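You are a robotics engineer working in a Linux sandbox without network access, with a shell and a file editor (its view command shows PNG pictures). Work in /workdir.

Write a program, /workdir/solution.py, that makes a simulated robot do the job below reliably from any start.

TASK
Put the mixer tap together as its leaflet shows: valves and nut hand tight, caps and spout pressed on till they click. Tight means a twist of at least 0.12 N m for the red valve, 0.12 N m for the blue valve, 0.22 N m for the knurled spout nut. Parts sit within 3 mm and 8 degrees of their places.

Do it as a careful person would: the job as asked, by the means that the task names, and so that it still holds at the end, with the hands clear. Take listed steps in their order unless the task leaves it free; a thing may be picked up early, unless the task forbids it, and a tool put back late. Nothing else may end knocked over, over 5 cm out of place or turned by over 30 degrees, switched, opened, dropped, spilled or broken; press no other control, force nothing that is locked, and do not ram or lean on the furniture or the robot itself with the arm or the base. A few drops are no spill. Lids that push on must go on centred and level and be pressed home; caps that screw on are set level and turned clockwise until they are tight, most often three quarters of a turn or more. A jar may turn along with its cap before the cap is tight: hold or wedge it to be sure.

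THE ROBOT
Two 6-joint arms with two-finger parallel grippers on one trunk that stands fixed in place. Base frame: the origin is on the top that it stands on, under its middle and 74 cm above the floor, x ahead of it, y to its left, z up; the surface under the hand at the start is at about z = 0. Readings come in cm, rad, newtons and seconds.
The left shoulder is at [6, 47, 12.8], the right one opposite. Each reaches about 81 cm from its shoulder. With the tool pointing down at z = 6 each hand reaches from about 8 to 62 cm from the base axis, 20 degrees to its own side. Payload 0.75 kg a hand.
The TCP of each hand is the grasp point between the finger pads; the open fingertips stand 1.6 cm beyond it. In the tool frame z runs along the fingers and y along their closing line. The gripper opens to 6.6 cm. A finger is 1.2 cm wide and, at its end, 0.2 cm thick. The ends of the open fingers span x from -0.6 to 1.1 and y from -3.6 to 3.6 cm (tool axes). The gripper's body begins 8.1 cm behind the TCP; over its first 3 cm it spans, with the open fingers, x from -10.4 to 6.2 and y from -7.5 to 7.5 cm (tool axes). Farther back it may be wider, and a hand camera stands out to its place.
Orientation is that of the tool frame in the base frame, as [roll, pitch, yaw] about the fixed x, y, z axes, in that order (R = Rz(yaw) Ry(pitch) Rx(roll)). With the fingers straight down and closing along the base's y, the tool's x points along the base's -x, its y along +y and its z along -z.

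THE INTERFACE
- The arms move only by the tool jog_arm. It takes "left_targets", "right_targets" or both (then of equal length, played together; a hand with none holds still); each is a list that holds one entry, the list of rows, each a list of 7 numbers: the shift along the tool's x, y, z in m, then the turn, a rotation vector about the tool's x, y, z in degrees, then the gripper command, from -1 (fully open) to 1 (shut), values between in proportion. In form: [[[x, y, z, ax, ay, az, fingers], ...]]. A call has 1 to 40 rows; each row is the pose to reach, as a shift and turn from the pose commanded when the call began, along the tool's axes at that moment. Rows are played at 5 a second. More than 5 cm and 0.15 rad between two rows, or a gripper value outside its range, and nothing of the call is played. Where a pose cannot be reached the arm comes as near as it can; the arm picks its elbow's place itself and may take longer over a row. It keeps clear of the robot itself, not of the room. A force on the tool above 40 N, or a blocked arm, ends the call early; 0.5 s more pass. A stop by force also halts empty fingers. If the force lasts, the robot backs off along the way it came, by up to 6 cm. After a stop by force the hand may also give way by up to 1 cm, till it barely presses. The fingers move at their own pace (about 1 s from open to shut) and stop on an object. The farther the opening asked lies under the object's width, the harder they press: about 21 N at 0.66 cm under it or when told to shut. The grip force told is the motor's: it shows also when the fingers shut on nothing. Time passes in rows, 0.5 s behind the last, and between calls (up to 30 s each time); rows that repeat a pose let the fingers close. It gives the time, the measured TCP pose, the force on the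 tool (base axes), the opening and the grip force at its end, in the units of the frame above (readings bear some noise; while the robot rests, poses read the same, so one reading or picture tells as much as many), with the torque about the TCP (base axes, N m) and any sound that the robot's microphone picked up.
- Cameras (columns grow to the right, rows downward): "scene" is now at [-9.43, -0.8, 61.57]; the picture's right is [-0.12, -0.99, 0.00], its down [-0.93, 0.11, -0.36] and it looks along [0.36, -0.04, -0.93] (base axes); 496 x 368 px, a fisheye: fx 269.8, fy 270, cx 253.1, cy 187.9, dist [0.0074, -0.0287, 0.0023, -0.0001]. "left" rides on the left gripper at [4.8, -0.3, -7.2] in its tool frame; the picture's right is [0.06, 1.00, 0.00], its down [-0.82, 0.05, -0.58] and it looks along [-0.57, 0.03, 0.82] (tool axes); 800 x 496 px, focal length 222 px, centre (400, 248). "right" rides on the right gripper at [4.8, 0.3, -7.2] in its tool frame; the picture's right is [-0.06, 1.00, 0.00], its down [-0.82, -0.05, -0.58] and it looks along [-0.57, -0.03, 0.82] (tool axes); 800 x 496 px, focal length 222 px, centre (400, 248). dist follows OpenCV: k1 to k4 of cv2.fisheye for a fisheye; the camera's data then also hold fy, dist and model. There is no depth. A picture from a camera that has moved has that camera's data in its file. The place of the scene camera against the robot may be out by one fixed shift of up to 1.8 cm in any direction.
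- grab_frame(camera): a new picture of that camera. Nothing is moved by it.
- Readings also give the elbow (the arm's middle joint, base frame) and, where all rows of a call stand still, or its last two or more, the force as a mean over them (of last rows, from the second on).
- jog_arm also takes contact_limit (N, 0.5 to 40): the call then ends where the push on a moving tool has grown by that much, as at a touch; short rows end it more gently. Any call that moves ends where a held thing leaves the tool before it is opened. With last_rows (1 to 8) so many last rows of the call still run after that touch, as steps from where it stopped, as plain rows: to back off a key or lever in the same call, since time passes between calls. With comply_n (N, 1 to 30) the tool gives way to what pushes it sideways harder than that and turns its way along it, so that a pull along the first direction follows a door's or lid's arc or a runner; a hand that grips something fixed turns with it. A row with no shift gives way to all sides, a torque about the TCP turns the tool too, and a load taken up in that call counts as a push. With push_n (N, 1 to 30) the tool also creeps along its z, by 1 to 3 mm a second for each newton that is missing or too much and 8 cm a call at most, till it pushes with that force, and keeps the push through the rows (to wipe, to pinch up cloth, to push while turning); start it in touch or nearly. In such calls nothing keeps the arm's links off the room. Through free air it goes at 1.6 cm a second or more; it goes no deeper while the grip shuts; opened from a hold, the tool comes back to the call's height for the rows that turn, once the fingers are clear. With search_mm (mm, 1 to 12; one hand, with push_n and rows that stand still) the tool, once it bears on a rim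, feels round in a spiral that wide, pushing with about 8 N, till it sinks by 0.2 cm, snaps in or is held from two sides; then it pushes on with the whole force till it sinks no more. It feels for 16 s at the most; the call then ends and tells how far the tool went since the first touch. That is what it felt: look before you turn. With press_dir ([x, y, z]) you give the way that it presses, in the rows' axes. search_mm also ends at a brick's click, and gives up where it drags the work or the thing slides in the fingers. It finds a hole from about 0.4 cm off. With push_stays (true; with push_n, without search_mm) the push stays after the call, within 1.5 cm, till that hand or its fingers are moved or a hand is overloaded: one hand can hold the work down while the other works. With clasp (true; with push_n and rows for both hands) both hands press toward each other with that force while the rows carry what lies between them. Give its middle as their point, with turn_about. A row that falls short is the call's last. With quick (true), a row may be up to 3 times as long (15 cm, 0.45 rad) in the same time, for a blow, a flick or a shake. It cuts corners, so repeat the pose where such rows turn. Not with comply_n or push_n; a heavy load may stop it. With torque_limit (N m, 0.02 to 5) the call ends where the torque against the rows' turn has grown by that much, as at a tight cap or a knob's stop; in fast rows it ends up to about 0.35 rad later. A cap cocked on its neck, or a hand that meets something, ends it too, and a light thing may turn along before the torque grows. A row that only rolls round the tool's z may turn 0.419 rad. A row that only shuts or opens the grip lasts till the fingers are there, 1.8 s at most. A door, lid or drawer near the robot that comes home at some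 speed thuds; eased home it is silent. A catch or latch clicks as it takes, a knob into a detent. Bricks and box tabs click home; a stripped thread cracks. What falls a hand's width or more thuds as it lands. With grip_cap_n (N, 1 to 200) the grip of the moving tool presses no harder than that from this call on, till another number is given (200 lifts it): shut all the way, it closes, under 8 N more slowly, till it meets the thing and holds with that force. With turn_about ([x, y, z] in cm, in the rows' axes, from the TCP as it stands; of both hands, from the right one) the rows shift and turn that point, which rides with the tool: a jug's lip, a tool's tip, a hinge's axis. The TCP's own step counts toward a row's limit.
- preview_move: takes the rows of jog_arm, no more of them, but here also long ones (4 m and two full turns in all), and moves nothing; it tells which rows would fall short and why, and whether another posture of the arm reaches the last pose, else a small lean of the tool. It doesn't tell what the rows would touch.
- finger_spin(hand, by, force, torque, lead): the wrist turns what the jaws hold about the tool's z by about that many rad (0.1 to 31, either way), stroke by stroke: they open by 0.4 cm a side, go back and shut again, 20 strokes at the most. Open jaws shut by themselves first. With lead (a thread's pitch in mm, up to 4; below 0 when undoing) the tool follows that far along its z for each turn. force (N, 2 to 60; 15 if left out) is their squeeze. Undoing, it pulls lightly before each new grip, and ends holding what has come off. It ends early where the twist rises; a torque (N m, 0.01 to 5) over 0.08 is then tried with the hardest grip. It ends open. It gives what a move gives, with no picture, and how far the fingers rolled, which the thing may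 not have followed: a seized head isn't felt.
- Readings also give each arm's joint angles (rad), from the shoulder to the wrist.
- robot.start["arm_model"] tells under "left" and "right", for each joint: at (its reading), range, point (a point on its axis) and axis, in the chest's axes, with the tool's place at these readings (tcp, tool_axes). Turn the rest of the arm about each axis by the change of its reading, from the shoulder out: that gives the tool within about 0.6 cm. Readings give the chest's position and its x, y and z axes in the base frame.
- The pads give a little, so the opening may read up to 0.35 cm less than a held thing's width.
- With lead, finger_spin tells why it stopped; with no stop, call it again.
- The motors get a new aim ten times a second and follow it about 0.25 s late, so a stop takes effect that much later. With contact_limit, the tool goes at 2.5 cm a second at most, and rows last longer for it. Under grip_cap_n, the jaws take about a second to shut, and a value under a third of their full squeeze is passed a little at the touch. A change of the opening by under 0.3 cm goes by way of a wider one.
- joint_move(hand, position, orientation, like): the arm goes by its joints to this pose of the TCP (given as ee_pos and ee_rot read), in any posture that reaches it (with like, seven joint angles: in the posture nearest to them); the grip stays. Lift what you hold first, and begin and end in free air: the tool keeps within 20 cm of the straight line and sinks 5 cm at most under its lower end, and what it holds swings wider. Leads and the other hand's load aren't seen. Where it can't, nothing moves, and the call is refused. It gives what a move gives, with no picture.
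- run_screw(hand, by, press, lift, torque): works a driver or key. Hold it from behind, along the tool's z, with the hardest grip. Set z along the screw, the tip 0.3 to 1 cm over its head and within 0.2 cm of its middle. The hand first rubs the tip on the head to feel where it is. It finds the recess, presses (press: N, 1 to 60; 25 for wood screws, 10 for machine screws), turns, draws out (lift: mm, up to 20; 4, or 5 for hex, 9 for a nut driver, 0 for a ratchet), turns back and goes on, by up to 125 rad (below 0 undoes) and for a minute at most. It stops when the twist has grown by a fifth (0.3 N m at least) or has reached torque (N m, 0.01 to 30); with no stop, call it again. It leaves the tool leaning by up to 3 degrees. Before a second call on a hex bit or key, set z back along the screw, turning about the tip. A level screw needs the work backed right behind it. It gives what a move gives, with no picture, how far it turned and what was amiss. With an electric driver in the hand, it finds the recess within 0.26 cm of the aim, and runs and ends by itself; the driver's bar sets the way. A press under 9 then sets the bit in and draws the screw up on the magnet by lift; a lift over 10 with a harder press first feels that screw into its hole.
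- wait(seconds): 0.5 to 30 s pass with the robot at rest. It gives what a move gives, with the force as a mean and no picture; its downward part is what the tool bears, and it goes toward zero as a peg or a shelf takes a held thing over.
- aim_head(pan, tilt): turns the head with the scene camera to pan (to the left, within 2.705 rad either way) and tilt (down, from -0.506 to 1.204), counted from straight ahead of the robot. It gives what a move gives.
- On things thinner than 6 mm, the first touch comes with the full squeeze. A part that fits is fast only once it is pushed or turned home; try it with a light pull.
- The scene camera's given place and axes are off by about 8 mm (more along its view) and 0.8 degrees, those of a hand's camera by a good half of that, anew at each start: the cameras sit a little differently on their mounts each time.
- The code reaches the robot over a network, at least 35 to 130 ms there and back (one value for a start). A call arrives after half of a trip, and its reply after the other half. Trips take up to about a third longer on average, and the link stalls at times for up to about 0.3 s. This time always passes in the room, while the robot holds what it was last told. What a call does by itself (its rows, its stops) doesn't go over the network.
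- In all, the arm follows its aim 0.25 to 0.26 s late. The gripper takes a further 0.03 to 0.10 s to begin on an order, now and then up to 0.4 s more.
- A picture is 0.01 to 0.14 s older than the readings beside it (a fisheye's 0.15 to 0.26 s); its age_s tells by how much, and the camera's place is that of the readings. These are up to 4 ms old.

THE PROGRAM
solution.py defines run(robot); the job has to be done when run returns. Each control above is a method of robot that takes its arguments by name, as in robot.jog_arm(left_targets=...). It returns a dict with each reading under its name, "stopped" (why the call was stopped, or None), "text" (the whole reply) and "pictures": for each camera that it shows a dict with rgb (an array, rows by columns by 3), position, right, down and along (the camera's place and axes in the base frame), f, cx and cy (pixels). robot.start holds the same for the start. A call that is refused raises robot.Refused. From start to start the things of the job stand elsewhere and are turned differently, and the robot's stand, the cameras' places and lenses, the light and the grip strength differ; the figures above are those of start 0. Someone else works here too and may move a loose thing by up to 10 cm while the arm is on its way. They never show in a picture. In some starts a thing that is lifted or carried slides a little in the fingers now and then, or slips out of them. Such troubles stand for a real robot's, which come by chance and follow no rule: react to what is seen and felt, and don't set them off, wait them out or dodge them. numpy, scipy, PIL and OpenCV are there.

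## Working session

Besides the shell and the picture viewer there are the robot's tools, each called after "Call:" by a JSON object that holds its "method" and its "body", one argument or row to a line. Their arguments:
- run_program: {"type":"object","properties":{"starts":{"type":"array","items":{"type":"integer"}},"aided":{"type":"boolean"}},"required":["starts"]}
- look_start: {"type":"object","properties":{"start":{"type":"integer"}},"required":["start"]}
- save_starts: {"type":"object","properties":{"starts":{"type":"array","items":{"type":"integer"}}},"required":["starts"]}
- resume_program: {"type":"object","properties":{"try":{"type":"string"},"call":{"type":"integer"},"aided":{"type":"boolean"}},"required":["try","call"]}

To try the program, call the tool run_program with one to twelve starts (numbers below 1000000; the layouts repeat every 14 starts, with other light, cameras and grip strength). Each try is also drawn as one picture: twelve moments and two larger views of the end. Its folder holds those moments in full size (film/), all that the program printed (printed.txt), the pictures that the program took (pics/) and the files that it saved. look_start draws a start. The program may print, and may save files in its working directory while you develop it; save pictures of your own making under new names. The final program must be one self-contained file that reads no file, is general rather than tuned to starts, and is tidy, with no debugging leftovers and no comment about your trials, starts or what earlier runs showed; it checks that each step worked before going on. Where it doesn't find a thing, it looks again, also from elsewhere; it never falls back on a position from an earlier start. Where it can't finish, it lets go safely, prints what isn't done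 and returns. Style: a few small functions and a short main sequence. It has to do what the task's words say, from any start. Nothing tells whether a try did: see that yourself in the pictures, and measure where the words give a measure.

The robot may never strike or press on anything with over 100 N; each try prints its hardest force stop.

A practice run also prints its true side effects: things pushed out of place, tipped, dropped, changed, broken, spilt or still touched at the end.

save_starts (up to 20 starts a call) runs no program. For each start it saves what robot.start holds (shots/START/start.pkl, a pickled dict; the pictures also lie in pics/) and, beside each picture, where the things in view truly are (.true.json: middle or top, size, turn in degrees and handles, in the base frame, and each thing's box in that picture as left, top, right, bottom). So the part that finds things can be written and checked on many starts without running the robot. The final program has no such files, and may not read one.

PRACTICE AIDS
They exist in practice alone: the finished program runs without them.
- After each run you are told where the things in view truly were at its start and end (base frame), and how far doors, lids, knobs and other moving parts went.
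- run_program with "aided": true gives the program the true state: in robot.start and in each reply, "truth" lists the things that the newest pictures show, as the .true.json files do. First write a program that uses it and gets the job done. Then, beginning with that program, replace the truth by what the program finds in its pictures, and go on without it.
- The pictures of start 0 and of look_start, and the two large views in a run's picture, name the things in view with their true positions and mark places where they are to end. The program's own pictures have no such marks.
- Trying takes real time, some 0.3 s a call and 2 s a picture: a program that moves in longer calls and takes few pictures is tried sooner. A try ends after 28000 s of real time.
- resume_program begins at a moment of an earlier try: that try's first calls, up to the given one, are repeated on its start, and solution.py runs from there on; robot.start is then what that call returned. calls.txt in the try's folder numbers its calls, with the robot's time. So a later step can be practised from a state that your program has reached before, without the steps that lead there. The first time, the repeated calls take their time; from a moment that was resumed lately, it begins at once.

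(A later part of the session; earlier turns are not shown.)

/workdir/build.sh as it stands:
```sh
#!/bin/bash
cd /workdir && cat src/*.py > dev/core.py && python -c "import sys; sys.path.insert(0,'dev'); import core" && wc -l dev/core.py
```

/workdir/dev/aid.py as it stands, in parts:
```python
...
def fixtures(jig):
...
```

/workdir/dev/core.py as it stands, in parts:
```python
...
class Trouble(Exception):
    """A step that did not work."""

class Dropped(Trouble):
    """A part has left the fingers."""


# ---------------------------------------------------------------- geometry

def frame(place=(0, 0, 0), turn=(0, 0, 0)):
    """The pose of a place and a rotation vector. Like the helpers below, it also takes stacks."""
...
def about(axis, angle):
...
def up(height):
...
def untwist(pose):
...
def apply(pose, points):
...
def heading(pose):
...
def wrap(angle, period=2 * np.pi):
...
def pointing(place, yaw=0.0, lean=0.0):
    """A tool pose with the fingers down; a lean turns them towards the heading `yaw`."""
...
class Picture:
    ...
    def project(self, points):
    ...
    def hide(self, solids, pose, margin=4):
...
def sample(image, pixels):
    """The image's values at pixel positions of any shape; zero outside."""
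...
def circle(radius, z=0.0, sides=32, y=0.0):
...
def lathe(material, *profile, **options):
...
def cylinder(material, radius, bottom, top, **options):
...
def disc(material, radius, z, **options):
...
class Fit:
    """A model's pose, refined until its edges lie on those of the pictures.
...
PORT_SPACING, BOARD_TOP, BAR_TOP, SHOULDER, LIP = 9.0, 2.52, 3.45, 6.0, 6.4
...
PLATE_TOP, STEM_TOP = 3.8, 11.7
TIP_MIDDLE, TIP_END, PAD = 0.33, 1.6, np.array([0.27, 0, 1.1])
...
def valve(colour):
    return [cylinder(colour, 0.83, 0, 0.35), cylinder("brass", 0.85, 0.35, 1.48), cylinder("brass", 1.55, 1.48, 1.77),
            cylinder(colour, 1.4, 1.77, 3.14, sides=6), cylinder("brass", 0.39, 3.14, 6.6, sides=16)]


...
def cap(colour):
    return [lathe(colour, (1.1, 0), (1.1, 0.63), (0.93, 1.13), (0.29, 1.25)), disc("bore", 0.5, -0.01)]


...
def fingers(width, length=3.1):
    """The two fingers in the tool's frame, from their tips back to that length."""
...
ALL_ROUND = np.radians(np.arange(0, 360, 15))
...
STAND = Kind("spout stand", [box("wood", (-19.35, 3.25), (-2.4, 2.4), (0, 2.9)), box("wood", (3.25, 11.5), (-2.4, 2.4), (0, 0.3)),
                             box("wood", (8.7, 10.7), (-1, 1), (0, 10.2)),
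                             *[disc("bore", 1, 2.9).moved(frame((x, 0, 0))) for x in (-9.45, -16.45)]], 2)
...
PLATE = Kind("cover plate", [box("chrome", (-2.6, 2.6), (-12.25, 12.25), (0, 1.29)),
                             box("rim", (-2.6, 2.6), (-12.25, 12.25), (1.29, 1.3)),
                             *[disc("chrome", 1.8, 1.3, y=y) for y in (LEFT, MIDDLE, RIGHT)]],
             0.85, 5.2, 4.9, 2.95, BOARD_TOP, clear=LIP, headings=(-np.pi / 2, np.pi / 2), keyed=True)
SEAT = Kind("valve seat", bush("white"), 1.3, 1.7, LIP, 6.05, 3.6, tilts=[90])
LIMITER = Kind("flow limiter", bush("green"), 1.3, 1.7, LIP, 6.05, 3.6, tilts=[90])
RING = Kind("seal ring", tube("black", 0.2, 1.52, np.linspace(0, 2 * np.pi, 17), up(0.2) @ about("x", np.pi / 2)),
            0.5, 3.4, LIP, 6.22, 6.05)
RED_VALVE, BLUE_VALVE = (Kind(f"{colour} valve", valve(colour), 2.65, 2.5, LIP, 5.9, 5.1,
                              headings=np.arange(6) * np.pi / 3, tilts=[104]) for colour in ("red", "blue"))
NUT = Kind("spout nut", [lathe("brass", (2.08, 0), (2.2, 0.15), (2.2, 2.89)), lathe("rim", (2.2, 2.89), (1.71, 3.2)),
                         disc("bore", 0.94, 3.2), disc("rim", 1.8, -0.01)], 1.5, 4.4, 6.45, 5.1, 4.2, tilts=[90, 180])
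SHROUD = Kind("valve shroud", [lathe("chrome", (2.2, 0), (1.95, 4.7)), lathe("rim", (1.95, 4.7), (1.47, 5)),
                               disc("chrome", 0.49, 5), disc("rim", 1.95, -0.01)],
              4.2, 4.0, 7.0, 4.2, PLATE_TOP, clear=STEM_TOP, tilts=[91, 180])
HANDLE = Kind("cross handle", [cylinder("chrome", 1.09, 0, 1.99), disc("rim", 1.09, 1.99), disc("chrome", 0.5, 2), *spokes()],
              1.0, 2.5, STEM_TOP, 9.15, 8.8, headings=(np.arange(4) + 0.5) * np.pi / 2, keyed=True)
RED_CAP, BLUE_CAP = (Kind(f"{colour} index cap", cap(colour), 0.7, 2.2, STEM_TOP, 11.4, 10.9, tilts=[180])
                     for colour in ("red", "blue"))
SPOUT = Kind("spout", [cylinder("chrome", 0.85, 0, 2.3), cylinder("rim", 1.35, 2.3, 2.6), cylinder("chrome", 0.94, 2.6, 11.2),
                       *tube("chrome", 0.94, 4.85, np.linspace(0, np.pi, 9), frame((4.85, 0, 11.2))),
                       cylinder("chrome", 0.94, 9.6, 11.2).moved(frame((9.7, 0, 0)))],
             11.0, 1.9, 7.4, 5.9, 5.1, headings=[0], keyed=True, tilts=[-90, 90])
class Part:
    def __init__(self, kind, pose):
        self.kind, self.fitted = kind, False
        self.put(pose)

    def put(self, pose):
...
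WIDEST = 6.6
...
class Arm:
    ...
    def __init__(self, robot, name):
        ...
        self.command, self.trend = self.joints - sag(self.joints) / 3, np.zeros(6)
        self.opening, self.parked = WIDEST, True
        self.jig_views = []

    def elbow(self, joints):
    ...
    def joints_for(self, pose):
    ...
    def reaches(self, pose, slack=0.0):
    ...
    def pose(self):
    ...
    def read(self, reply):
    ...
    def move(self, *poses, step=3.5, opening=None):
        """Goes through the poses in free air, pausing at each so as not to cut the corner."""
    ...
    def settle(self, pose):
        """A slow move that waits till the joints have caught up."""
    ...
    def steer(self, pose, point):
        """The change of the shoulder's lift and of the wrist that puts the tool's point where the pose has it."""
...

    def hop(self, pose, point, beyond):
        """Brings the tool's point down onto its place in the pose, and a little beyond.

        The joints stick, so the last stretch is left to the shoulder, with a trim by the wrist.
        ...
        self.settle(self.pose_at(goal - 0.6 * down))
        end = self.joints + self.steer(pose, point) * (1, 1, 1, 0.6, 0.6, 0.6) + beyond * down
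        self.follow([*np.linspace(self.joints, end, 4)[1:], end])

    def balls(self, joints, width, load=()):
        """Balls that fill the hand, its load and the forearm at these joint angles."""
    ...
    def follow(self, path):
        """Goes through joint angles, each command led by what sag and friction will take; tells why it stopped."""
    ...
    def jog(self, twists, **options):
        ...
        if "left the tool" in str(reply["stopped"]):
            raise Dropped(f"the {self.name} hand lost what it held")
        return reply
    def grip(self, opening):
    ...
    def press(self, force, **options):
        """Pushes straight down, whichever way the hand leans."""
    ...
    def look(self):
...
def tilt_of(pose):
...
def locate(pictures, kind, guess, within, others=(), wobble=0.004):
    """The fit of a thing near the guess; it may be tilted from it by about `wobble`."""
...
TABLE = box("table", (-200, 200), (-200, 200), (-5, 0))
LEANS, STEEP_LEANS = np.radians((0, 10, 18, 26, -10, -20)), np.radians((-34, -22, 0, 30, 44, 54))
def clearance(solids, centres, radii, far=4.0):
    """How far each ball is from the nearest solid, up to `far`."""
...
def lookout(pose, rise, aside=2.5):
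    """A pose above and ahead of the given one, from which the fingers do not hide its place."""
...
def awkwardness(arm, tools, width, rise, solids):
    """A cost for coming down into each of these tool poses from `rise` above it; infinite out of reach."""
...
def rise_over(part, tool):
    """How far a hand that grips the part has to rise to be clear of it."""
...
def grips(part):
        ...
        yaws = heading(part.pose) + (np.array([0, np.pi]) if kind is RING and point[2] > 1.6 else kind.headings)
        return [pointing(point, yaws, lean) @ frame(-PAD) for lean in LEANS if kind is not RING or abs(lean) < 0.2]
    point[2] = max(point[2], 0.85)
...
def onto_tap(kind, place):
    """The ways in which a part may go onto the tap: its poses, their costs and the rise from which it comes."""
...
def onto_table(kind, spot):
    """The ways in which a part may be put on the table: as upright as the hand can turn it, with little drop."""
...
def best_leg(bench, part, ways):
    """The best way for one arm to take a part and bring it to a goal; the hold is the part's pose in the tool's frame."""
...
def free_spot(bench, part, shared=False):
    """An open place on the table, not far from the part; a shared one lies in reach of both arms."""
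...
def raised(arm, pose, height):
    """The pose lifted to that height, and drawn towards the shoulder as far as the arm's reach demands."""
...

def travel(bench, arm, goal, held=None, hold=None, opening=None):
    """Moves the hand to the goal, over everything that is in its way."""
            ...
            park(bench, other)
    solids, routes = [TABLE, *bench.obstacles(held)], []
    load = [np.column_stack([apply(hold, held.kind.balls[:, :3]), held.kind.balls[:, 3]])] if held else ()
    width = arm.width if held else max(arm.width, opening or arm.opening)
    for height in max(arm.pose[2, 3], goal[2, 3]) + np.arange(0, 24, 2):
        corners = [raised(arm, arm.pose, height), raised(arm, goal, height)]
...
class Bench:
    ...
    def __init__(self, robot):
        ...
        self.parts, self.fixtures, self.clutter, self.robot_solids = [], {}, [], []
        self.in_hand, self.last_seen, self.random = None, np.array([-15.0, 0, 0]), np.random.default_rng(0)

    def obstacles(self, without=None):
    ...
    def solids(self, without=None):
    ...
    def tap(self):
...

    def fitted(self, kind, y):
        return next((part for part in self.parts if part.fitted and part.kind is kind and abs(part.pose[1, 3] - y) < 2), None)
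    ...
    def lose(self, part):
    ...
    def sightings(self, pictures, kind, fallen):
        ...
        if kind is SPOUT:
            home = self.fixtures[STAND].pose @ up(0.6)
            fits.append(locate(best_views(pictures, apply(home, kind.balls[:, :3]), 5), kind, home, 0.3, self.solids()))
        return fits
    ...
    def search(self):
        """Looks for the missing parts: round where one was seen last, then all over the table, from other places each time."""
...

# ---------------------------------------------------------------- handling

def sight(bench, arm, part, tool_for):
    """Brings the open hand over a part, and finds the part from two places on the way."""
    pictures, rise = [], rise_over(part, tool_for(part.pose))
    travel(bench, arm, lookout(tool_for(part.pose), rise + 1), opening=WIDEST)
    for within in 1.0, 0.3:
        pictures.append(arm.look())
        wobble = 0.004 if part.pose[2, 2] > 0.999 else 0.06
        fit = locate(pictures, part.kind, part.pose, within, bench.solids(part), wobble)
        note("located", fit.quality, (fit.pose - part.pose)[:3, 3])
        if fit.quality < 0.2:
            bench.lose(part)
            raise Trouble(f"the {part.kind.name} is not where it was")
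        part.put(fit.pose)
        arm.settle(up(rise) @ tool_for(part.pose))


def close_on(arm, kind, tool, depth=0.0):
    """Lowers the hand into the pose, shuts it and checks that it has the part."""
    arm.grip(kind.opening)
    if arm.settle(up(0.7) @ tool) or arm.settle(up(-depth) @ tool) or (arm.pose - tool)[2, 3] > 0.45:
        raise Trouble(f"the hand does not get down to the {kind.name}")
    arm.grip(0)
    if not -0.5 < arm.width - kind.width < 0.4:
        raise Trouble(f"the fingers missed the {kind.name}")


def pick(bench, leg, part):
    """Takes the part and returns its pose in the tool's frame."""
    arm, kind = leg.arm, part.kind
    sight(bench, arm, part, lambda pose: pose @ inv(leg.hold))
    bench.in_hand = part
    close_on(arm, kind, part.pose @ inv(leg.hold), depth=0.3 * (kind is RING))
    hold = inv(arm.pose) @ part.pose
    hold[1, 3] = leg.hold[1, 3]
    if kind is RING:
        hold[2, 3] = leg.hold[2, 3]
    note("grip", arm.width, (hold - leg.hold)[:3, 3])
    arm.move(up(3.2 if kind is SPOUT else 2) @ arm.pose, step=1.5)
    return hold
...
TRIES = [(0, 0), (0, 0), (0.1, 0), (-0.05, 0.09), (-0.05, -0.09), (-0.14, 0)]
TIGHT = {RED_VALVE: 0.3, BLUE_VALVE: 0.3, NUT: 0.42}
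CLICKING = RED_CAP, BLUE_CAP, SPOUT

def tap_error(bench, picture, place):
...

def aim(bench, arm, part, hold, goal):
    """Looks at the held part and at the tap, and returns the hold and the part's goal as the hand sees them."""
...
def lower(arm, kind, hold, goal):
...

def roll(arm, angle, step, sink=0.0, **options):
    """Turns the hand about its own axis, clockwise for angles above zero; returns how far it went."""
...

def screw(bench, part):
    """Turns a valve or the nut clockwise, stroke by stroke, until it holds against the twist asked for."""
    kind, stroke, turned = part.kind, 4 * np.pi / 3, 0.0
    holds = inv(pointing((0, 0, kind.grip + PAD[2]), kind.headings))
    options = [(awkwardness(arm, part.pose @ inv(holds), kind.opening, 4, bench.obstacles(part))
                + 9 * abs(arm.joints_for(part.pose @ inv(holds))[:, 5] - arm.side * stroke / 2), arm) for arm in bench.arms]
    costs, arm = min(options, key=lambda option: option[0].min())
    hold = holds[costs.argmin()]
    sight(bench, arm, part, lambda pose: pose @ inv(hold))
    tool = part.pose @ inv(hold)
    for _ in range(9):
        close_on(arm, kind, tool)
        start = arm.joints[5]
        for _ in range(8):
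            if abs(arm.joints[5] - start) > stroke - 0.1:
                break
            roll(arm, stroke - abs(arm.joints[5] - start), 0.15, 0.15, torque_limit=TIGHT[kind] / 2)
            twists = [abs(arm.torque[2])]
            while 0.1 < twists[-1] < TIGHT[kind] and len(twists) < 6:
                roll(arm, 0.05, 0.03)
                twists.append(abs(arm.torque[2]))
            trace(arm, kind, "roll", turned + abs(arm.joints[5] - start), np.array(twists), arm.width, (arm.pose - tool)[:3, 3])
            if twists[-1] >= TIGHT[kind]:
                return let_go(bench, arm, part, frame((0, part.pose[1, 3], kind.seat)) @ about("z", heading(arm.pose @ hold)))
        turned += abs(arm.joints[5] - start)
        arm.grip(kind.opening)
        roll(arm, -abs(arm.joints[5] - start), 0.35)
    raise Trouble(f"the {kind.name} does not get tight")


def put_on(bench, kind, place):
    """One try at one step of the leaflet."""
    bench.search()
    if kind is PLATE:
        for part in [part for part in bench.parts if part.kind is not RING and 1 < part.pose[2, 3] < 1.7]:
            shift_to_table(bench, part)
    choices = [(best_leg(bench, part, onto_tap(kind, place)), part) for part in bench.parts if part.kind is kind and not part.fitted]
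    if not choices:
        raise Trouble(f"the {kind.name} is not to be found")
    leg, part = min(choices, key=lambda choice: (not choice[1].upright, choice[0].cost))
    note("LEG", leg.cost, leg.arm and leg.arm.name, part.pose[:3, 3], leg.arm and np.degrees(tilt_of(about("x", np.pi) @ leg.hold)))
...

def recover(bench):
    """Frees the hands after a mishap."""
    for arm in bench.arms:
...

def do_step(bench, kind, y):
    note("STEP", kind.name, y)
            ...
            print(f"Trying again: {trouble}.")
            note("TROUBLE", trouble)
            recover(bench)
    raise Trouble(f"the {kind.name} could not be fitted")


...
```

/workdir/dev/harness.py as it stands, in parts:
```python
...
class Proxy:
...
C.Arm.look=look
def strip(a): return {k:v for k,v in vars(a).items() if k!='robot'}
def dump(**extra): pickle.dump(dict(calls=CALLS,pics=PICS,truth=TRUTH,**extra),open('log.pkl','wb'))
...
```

```bash
cd /workdir; export OMP_NUM_THREADS=1 OPENBLAS_NUM_THREADS=1; python - <<'E'
def sub(p,*pairs):
    s=open(p).read()
    for a,b in pairs:
        assert s.count(a)==1,(p,a,s.count(a))
        s=s.replace(a,b)
    open(p,'w').write(s)
sub('src/30_models.py',
('''cylinder("brass", 1.55, 1.48, 1.77),
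            cylinder(colour, 1.4, 1.77, 3.14, sides=6), cylinder("brass", 0.39, 3.14, 6.6, sides=16)]''',
'''cylinder("brass", 1.52, 1.48, 1.8),
            cylinder(colour, 1.35, 1.8, 3.14, sides=6), lathe("brass", (0.37, 3.14), (0.37, 6.44), (0.25, 6.6), sides=16)]'''),
('(1.1, 0), (1.1, 0.63), (0.93, 1.13), (0.29, 1.25)','(1.03, 0), (1.03, 1.0), (0.25, 1.25)'),
('''valve(colour), 2.65, 2.5, LIP, 5.9, 5.1,''','''valve(colour), 2.65, 2.4, LIP, 5.95, 5.1,'''),
('''lathe("brass", (2.08, 0), (2.2, 0.15), (2.2, 2.89)), lathe("rim", (2.2, 2.89), (1.71, 3.2)),''','''lathe("brass", (2.08, 0), (2.18, 0.15), (2.18, 2.87)), lathe("rim", (2.18, 2.87), (1.73, 3.2)),'''),
('''1.5, 4.4, 6.45, 5.1, 4.2,''','''1.5, 4.4, LIP, 5.1, 4.15,'''),
('''lathe("chrome", (2.2, 0), (1.95, 4.7)), lathe("rim", (1.95, 4.7), (1.47, 5)),
                               disc("chrome", 0.49, 5)''','''lathe("chrome", (2.24, 0), (1.98, 4.74)), lathe("rim", (1.98, 4.74), (1.4, 5)),
                               disc("chrome", 0.47, 5)'''),
('4.2, 4.0, 7.0, 4.2,','4.2, 4.0, 6.85, 4.3,'),
('0.7, 2.2, STEM_TOP, 11.4, 10.9','0.7, 2.15, 11.65, 11.47, 10.9'),
('self.kind, self.fitted = kind, False','self.kind, self.fitted, self.turned = kind, False, 0.0'))
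sub('src/40_arm.py',
('''    def hop(self, pose, point, beyond):
        """Brings the tool's point down onto its place in the pose, and a little beyond.
''','''    def hop(self, pose, point):
        """Brings the tool's point down onto its place in the pose, and presses a little beyond.
'''),
('''        end = self.joints + self.steer(pose, point) * (1, 1, 1, 0.6, 0.6, 0.6) + beyond * down
        self.follow([*np.linspace(self.joints, end, 4)[1:], end])
''','''        for beyond, enough in (0.35, -0.2), (0.25, 0.1), (0.25, 0.1):
            end = self.joints + self.steer(pose, point) * (1, 1, 1, 0.6, 0.6, 0.6) + beyond * down
            self.follow([*np.linspace(self.joints, end, 4)[1:], end])
            if apply(self.pose - pose, [point])[0, 2] < enough:
                break
'''),
('''        self.opening, self.parked = WIDEST, True
        self.jig_views = []
''','''        self.opening, self.parked, self.jig_views = WIDEST, True, []
        self.part, self.hold = None, None
'''))
sub('src/60_planning.py',
('''        return [pointing(point, yaws, lean) @ frame(-PAD) for lean in LEANS if kind is not RING or abs(lean) < 0.2]''',
'''        return [up(0.35 * abs(lean) * (kind.height > 1)) @ pointing(point, yaws, lean) @ frame(-PAD)
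                for lean in LEANS if kind is not RING or abs(lean) < 0.2]'''),
('''def travel(bench, arm, goal, held=None, hold=None, opening=None):''','''def travel(bench, arm, goal, opening=None):'''),
('''    solids, routes = [TABLE, *bench.obstacles(held)], []
    load = [np.column_stack([apply(hold, held.kind.balls[:, :3]), held.kind.balls[:, 3]])] if held else ()
    width = arm.width if held else max(arm.width, opening or arm.opening)
''','''    solids, routes, width = [TABLE, *bench.obstacles(arm.part)], [], max(arm.width, opening or arm.opening)
    load = [np.column_stack([apply(arm.hold, arm.part.kind.balls[:, :3]), arm.part.kind.balls[:, 3]])] if arm.part else ()
'''))
sub('src/65_bench.py',
('self.in_hand, self.last_seen, self.random = None, np.array','self.last_seen, self.random = np.array'))
open('src/70_handling.py','w').write('''
# ---------------------------------------------------------------- handling

def sight(bench, arm, part, hold):
    """Brings the open hand over a part that it is to hold so, and finds the part from two places on the way."""
    pictures, rise = [], rise_over(part, part.pose @ inv(hold))
    travel(bench, arm, lookout(part.pose @ inv(hold), rise + 1), opening=WIDEST)
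    for within in 1.0, 0.3:
        pictures.append(arm.look())
        wobble = 0.004 if part.pose[2, 2] > 0.999 else 0.06
        fit = locate(pictures, part.kind, part.pose, within, bench.solids(part), wobble)
        note("located", fit.quality, (fit.pose - part.pose)[:3, 3])
        if fit.quality < 0.2:
            bench.lose(part)
            raise Trouble(f"the {part.kind.name} is not where it was")
        part.put(fit.pose)
        arm.settle(up(rise) @ part.pose @ inv(hold))


def close_on(arm, kind, tool):
    """Lowers the hand into the pose, shuts it and checks that it has the part. A ring is so flat that it takes a touch-down."""
    depth = 0.3 * (kind is RING)
    arm.grip(kind.opening)
    arm.settle(up(0.7) @ tool)
    for _ in range(3):
        stopped, miss = arm.settle(up(-depth) @ tool), (arm.pose - tool)[:3, 3]
        if stopped or arm.force[2] > 14 or (-0.3 - depth < miss[2] < 0.25 and abs(miss @ tool[:3, 0]) < 0.3):
            break
        note("again", miss, arm.force)
    if stopped or miss[2] > 0.45:
        raise Trouble(f"the hand does not get down to the {kind.name}")
    arm.grip(0)
    if not kind.width - 0.5 < arm.width < max(kind.width + 0.4, 3.2 * (kind in (RED_VALVE, BLUE_VALVE))):
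        note("width", arm.width)
        raise Trouble(f"the fingers missed the {kind.name}")


def pick(bench, leg, part):
    """Takes the part, and notes its pose in the tool's frame as the arm's hold."""
    arm, kind = leg.arm, part.kind
    sight(bench, arm, part, leg.hold)
    close_on(arm, kind, part.pose @ inv(leg.hold))
    arm.part, arm.hold = part, inv(arm.pose) @ part.pose
    known = np.s_[1:3 if kind is RING else 2, 3]
    arm.hold[known] = leg.hold[known]
    note("grip", arm.width, (arm.hold - leg.hold)[:3, 3])
    arm.move(raised(arm, arm.pose, arm.pose[2, 3] + (3.2 if kind is SPOUT else 2)), step=1.5)


def measure_hold(arm):
    """Corrects the hold by a picture of the held part, which it returns."""
    picture, kind, pivot = arm.look(), arm.part.kind, arm.pose @ frame(PAD)
    fit = Fit([picture], kind.solids, arm.pose @ arm.hold, (0.2, 0.06, 0.15, 0.01, 0.04, 0.01), (8, 6, 4, 3, 2, 2), pivot=pivot)
    trace(arm, kind, "hold", fit.quality, fit.count, untwist(inv(pivot) @ fit.pose @ inv(arm.pose @ arm.hold) @ pivot) * (1, 1, 1, 57, 57, 57))
    arm.hold = inv(arm.pose) @ fit.pose
    picture.hide(kind.solids, fit.pose)
    return picture


def let_go(arm, part, pose):
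    part.put(pose)
    arm.part = None
    arm.grip(arm.width + 1.2)
    arm.move(raised(arm, arm.pose, arm.pose[2, 3] + rise_over(part, arm.pose) + 0.5), step=1.5)


def set_down(bench, arm, goal):
    part = arm.part
    travel(bench, arm, up(2) @ goal @ inv(arm.hold))
    measure_hold(arm)
    for height in 0.6, -0.15:
        arm.settle(up(height) @ goal @ inv(arm.hold))
    held = arm.pose @ arm.hold
    ends = apply(held, part.kind.points)[:, :2]
    let_go(arm, part, frame((*(ends.min(0) + ends.max(0)) / 2, 0)) @ about("z", heading(held)))
    if tilt_of(goal) > 0.6:
        bench.lose(part)
        raise Trouble(f"the {part.kind.name} has been turned over")


def put_back(bench, arm):
    """Puts the held part on an open place of the table."""
    kind = arm.part.kind
    goals, costs, rise = onto_table(kind, free_spot(bench, arm.part))(arm.hold)
    costs = costs + awkwardness(arm, goals @ inv(arm.hold), kind.opening, rise, bench.obstacles(arm.part))
    set_down(bench, arm, goals[costs.argmin()])


def shift_to_table(bench, part, shared=False):
    """Moves a part to an open place of the table, upright if the hand can turn it so."""
    leg = best_leg(bench, part, onto_table(part.kind, free_spot(bench, part, shared)))
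    note("to table", leg.cost, *((leg.arm.name, leg.goal[:3, 3], np.degrees(tilt_of(leg.goal))) if leg.arm else ()))
    if leg.cost > 150:
        raise Trouble(f"no hand can get at the {part.kind.name}")
    pick(bench, leg, part)
    set_down(bench, leg.arm, leg.goal)

''')
s=open('src/80_assembly.py').read()
a=s.index('def aim('); b=s.index('def roll(')
s=s[:a]+'''def lower(arm, goal):
    """Lowers the held part onto its place by short steps, and tries beside where it catches; tells whether it went in."""
    kind, level, drifts = arm.part.kind, arm.part.kind.entry, [np.zeros(2)]

    def tool_at(height, aside=(0, 0)):
        return frame((*aside, height - kind.seat)) @ goal @ inv(arm.hold)

    def foot():
        return (arm.pose @ arm.hold - goal)[:3, 3] + (0, 0, kind.seat)

    if kind.clear > kind.entry:
        arm.settle(tool_at(kind.clear + 1.2))
    for aside in TRIES:
        aside = aside - np.mean(drifts, 0)
        arm.hop(tool_at(level, aside), arm.hold[:3, 3])
        drifts.append(foot()[:2] - aside)
        trace(arm, kind, "hop", foot())
        while kind.inside < foot()[2] < level - 0.2:
            level = foot()[2]
            arm.settle(tool_at(max(level - 0.7, kind.inside - 0.5), foot()[:2] / 2))
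            trace(arm, kind, "step", foot())
        if kind is PLATE and foot()[2] > kind.inside:
            arm.press(8, search_mm=3)
            trace(arm, kind, "search", foot())
        if foot()[2] < kind.inside:
            return True
        level = min(foot()[2] + 0.1, kind.entry)
    return False


def click_home(arm):
    for force in 5, 8, 11:
        if "snap" not in arm.sounds:
            arm.press(force)
            trace(arm, arm.part.kind, "press", arm.sounds)
    return "snap" in arm.sounds


def insert(bench, leg):
    """Puts the held part on its place, aiming by a picture of both."""
    arm, kind = leg.arm, leg.arm.part.kind
    rise = kind.clear - kind.seat + 1.8
    for _ in range(3):
        travel(bench, arm, lookout(leg.goal @ inv(arm.hold), rise))
        goal = tap_error(bench, measure_hold(arm), up(kind.entry - kind.seat) @ leg.goal) @ leg.goal
        tool, arm.sounds = goal @ inv(arm.hold), ""
        if not arm.reaches(up(rise - 0.4) @ tool, slack=0.03) or tilt_of(inv(leg.hold) @ arm.hold) > 0.2:
            break
        entered = lower(arm, goal)
        if entered and (kind not in CLICKING or click_home(arm)):
            return let_go(arm, arm.part, up(THREAD * (kind in TIGHT)) @ leg.goal)
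        arm.move(raised(arm, arm.pose, tool[2, 3] + rise - 0.3), step=1)
        if entered:
            break
    raise Trouble(f"the {kind.name} did not go in")


def in_bore(picture, part):
    """Whether the picture shows a bush down in its port: its face is less brown than its hole."""
    def brownness(radius):
        points, eye = apply(part.pose, circle(radius, part.kind.height)), picture.pose[:3, 3]
        at_lip = points + (eye - points) * (LIP - points[0, 2]) / (eye[2] - points[0, 2])
        colours = sample(picture.image, picture.project(points)) + 3.0
        browns = np.log(colours[:, 0] / colours[:, 2])[norm((at_lip - points.mean(0))[:, :2], axis=1) < 0.8]
        return np.median(browns) if len(browns) > 5 else np.nan
    note("bore", brownness(0.15), brownness(0.62))
    return brownness(0.15) - brownness(0.62) > 0.13


def inspect(bench, arm, part):
    """Makes sure, from several places, that a part which was let go sits on its place."""
    kind, pictures, above, hidden = part.kind, [], arm.pose, part.kind in (SEAT, LIMITER)
    for rise, asides in (0.5, (-2.5, 3.5)), (2, (4.5, -1)):
        for aside in asides:
            arm.move(raised(arm, lookout(above, rise, -aside), 0))
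            pictures.append(arm.look())
            pictures[-1].pose = inv(tap_error(bench, pictures[-1], part.pose)) @ pictures[-1].pose
        if hidden and any(in_bore(picture, part) for picture in pictures[1:3]):
            return
        heights = [kind.entry] if hidden else np.linspace(part.pose[2, 3], kind.entry, 3)
        fit = max((locate(pictures, kind, up(height - part.pose[2, 3]) @ part.pose, 0.3, bench.tap(), 0.05) for height in heights),
                  key=lambda fit: fit.quality)
        miss = untwist(inv(part.pose) @ fit.pose)
        trace(arm, kind, "seen", fit.quality, miss * (1, 1, 1, 57, 57, 57))
        placed = norm(miss[:2]) < 0.3 and abs(miss[2]) < 0.45 and norm(miss[3:5]) < 0.1 and abs(miss[5]) * kind.keyed < 0.11
        if fit.quality > 0.22 and (placed or kind in CLICKING):
            return
    if fit.quality > (0.45 if hidden else 0.22):
        part.put(fit.pose)
    else:
        bench.lose(part)
    raise Trouble(f"the {kind.name} does not sit on its place")


'''+s[b:]
a=s.index('def screw(')
s=s[:a]+'''def screw(bench, part):
    """Turns a valve or the nut clockwise, stroke by stroke, until it holds against the twist asked for."""
    kind = part.kind
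    holds = inv(pointing((0, 0, kind.grip + PAD[2]), kind.headings))
    options = [(awkwardness(arm, part.pose @ inv(holds), kind.opening, 4, bench.obstacles(part))
                + 9 * abs(arm.joints_for(part.pose @ inv(holds))[:, 5] - arm.side * STROKE / 2), arm) for arm in bench.arms]
    costs, arm = min(options, key=lambda option: option[0].min())
    hold = holds[costs.argmin()]
    sight(bench, arm, part, hold)
    upright = frame((*part.pose[:2, 3], 0)) @ about("z", heading(part.pose))
    for _ in range(9):
        close_on(arm, kind, up(kind.seat + THREAD * max(1 - part.turned / THREAD_TURN, 0)) @ upright @ inv(hold))
        start, turned, tight = arm.joints[5], part.turned, False
        for _ in range(8):
            if not tight and abs(arm.joints[5] - start) < STROKE - 0.1:
                tight = tighten(arm, STROKE - abs(arm.joints[5] - start), TIGHT[kind])
                part.turned = turned + abs(arm.joints[5] - start)
                trace(arm, kind, "roll", part.turned, arm.torque[2], arm.width, (arm.pose @ hold - upright)[:3, 3])
        if tight:
            let_go(arm, part, frame((0, part.pose[1, 3], kind.seat)) @ about("z", heading(arm.pose @ hold)))
            if part.turned < 0.7 * THREAD_TURN:
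                raise Trouble(f"the {kind.name} got tight too early")
            return
        arm.grip(kind.opening)
        roll(arm, -abs(arm.joints[5] - start), 0.35)
    raise Trouble(f"the {kind.name} does not get tight")


def clear_plate(bench):
    """Moves away what stands on the loose cover plate or hangs over it."""
    plates = [hull for part in bench.parts if part.kind is PLATE for hull in part.hulls]
    for part in [part for part in bench.parts if part.kind not in (PLATE, SPOUT)]:
        points = apply(part.pose, part.kind.points)
        if (clearance(plates, points * (1, 1, 0), 0.0)[points[:, 2] > PLATE.height + 0.15] < 0.4).any():
            shift_to_table(bench, part)


def put_on(bench, kind, place):
    """Fetches a part, by way of the table where one hand cannot do it all, and puts it on its place."""
    bench.search()
    if kind is PLATE:
        clear_plate(bench)
    choices = [(best_leg(bench, part, onto_tap(kind, place)), part) for part in bench.parts if part.kind is kind and not part.fitted]
    if not choices:
        raise Trouble(f"the {kind.name} is not to be found")
    leg, part = min(choices, key=lambda choice: (not choice[1].upright, choice[0].cost))
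    note("LEG", leg.cost, leg.arm and leg.arm.name, part.pose[:3, 3], leg.arm and np.degrees(tilt_of(about("x", np.pi) @ leg.hold)))
    if kind is not SPOUT and (leg.cost > 60 or not part.upright):
        shift_to_table(bench, part, shared=part.upright)
        leg = best_leg(bench, part, onto_tap(kind, place))
    if leg.cost > 150:
        raise Trouble(f"no hand can bring the {kind.name} to the tap")
    pick(bench, leg, part)
    insert(bench, leg)
    inspect(bench, leg.arm, part)
    part.fitted = True
'''
s=s.replace('''def screw(''','''def tighten(arm, angle, torque):
    """Turns what the fingers hold by up to that angle, creeping once it resists; tells whether the torque was reached."""
    roll(arm, angle, 0.15, angle * THREAD / THREAD_TURN, torque_limit=torque / 2)
    for _ in range(5):
        if 0.1 < abs(arm.torque[2]) < torque:
            roll(arm, 0.05, 0.03)
    return abs(arm.torque[2]) >= torque


def screw(''')
s=s.replace('''CLICKING = RED_CAP''','''THREAD, THREAD_TURN, STROKE = 0.5, 19.0, 4 * np.pi / 3
CLICKING = RED_CAP''')
open('src/80_assembly.py','w').write(s)
s=open('src/90_main.py').read()
a=s.index('def recover('); b=s.index('def do_step(')
s=s[:a]+'''def recover(bench, arm):
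    """Frees a hand after a mishap: what it still holds goes back on the table."""
    if arm.part and arm.width > arm.part.kind.width - 0.6 and not arm.dropped:
        try:
            put_back(bench, arm)
        except Trouble as trouble:
            print(f"Letting go: {trouble}.")
    if arm.part:
        bench.lose(arm.part)
        bench.last_seen = arm.pose[:3, 3]
    arm.part, arm.dropped = None, False
    arm.grip(arm.width + 1.2)
    arm.settle(raised(arm, arm.pose, min(arm.pose[2, 3] + 5, 16)))


'''+s[b:]
s=s.replace('''            note("TROUBLE", trouble)
            recover(bench)
''','''            note("TROUBLE", trouble)
            for arm in bench.busy_arms():
                recover(bench, arm)
''').replace('''        recover(bench)
        print(f"Stopped''','''        for arm in bench.busy_arms():
            recover(bench, arm)
        print(f"Stopped''')
open('src/90_main.py','w').write(s)
sub('src/65_bench.py',('''    def fitted(self''','''    def busy_arms(self):
        return [arm for arm in self.arms if not arm.parked]

    def fitted(self'''))
sub('src/40_arm.py',('''        self.part, self.hold = None, None
''','''        self.part, self.hold, self.dropped = None, None, False
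'''),('''            raise Dropped(f"the {self.name} hand lost what it held")''','''            self.dropped = True
            raise Trouble(f"the {self.name} hand lost what it held")'''))
sub('src/10_geometry.py',('''class Dropped(Trouble):
    """A part has left the fingers."""


''',''))
sub('dev/harness.py',("if k!='robot'","if k not in('robot','part')"))
E
./build.sh; python -m pyflakes dev/core.py | grep -v "'note'\|'trace'"; grep -n "lookout(above" dev/core.py; cat > dev/t.py <<'E'
from off import *
from core import *
for run in sys.argv[1:]:
  L=load(run); row=[]
  C.note=lambda *a:row.append('%.2f'%(a[1]-a[2]))
  for tag,y in (('seat+9',9),('seat-9',-9),('limiter+0',0)):
    for n,l in notes(run,tag,' tap ')[-3:]:
      p=runpic(run,n,L); f=Fit([p],JIG,np.eye(4),(.3,.3,.2,.005,.005,.005),(8,5,3,2,2),pivot=frame((0,y,6))); p.pose=inv(f.pose)@p.pose
      in_bore(p,Part(SEAT,frame((0,y,3.6))))
    row.append('|')
  print(run,*row)
E
python dev/t.py 017_start1 017_start7 017_start12
```

```text
1494 dev/core.py
1344:            arm.move(raised(arm, lookout(above, rise, -aside), 0))
017_start1 -0.09 nan 0.66 | -0.08 0.68 0.60 | -0.49 nan 0.57 |
017_start7 0.04 0.53 0.57 | 0.00 0.25 0.31 | -0.01 0.28 0.62 |
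017_start12 -0.33 nan 0.44 | 0.00 0.54 0.59 | -0.04 0.32 0.44 |
python3.13: No module named pyflakes
```

```bash
cd /workdir; export OMP_NUM_THREADS=1 OPENBLAS_NUM_THREADS=1; cat > dev/edit.py <<'E'
def sub(p,*pairs):
    p='/workdir/'+p; s=open(p).read()
    for a,b in pairs:
        assert s.count(a)==1,(p,a,s.count(a))
        s=s.replace(a,b)
    open(p,'w').write(s)
E
cat > dev/lint.py <<'E'
import symtable,builtins,sys,ast,re
src=open(sys.argv[1]).read(); top=symtable.symtable(src,'x','exec'); known={s.get_name() for s in top.get_symbols() if s.is_assigned() or s.is_imported() or s.is_namespace()}
def walk(t):
    for s in t.get_symbols():
        if s.is_global() and s.is_referenced() and s.get_name() not in known|set(dir(builtins))|{'note','trace'}: print('undefined',s.get_name(),'in',t.get_name())
        if t.get_type()=='function' and s.is_local() and not s.is_referenced() and s.get_name()[0] not in '_.' and not any(s.get_name() in c.get_identifiers() for c in t.get_children()): print('unused',s.get_name(),'in',t.get_name())
    for c in t.get_children(): walk(c)
walk(top)
for n in known-{'run'}:
    if len(re.findall(r'\b%s\b'%n,src))<2: print('unused global',n)
E
echo 'python dev/lint.py dev/core.py' >> build.sh; cd dev; python - <<'E'
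from edit import sub
sub('src/80_assembly.py',('lookout(above, rise, -aside)','lookout(above, rise, aside)'),
('''or tilt_of(inv(leg.hold) @ arm.hold) > 0.2:''','''or tilt_of(inv(leg.hold) @ arm.hold) > (0.6 if kind is SPOUT else 0.2):'''))
sub('src/70_handling.py',('''        if fit.quality < 0.2:
            bench.lose(part)
''','''        if fit.quality < 0.2:
            if not part.fitted:
                bench.lose(part)
'''),
('''    """Puts the held part on an open place of the table."""
    kind = arm.part.kind
    goals, costs, rise = onto_table(kind, free_spot(bench, arm.part))(arm.hold)
    costs = costs + awkwardness(arm, goals @ inv(arm.hold), kind.opening, rise, bench.obstacles(arm.part))
    set_down(bench, arm, goals[costs.argmin()])
''','''    """Puts the held part on an open place of the table; the spout goes into its stand."""
    kind = arm.part.kind
    if kind is SPOUT:
        goals, costs, rise = bench.spout_home() @ about("z", ALL_ROUND), 0.1 * abs(wrap(ALL_ROUND)), 4
    else:
        goals, costs, rise = onto_table(kind, free_spot(bench, arm.part))(arm.hold)
    goal = goals[np.argmin(costs + awkwardness(arm, goals @ inv(arm.hold), kind.opening, rise, bench.obstacles(arm.part)))]
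    if kind is not SPOUT:
        return set_down(bench, arm, goal)
    travel(bench, arm, up(rise) @ goal @ inv(arm.hold))
    lower(arm, goal)
    let_go(arm, arm.part, goal)
'''))
sub('src/65_bench.py',('''            home = self.fixtures[STAND].pose @ up(0.6)
''','''            home = self.spout_home()
'''),('''    def busy_arms(self):''','''    def spout_home(self):
        return self.fixtures[STAND].pose @ up(0.6)

    def busy_arms(self):'''))
E
cd ..; ./build.sh; python dev/offp.py 2 | cut -c1-200
```

```text
1505 dev/core.py
unused options in lathe
unused gap in visible_edges
unused solids in __init__
unused gap in __init__
unused scene in __init__
unused nearby in __init__
unused material in tube
unused pieces in spokes
unused points in fingers
unused points in knuckles
unused width in hand_balls
unused radius in hand_balls
unused grip in jog
unused top in unknown_things
unused yaws in grips
unused groups in grips
unused hold in lambda
unused supports in sightings
unused others in sightings
unused middle in search
2 ate:r1/0 eat:r18/10 eat:r18/10 ter:r18/10 ing:l11/0 ing:none[ 9. 19.]>l11/0[-12.  12.] r1/0 ing:none[ 9. 31.]>l11/0[-12.  12.] r1/0 lve:r1/0 lve:r0/0 nut:r0/0 oud:l1/0 oud:r0/0 dle:l1/0 dle:r4/26 ca
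```

```bash
cd /workdir; sed -i "/print('unused',s.get_name/d" dev/lint.py; ./build.sh
```

```text
1505 dev/core.py
```

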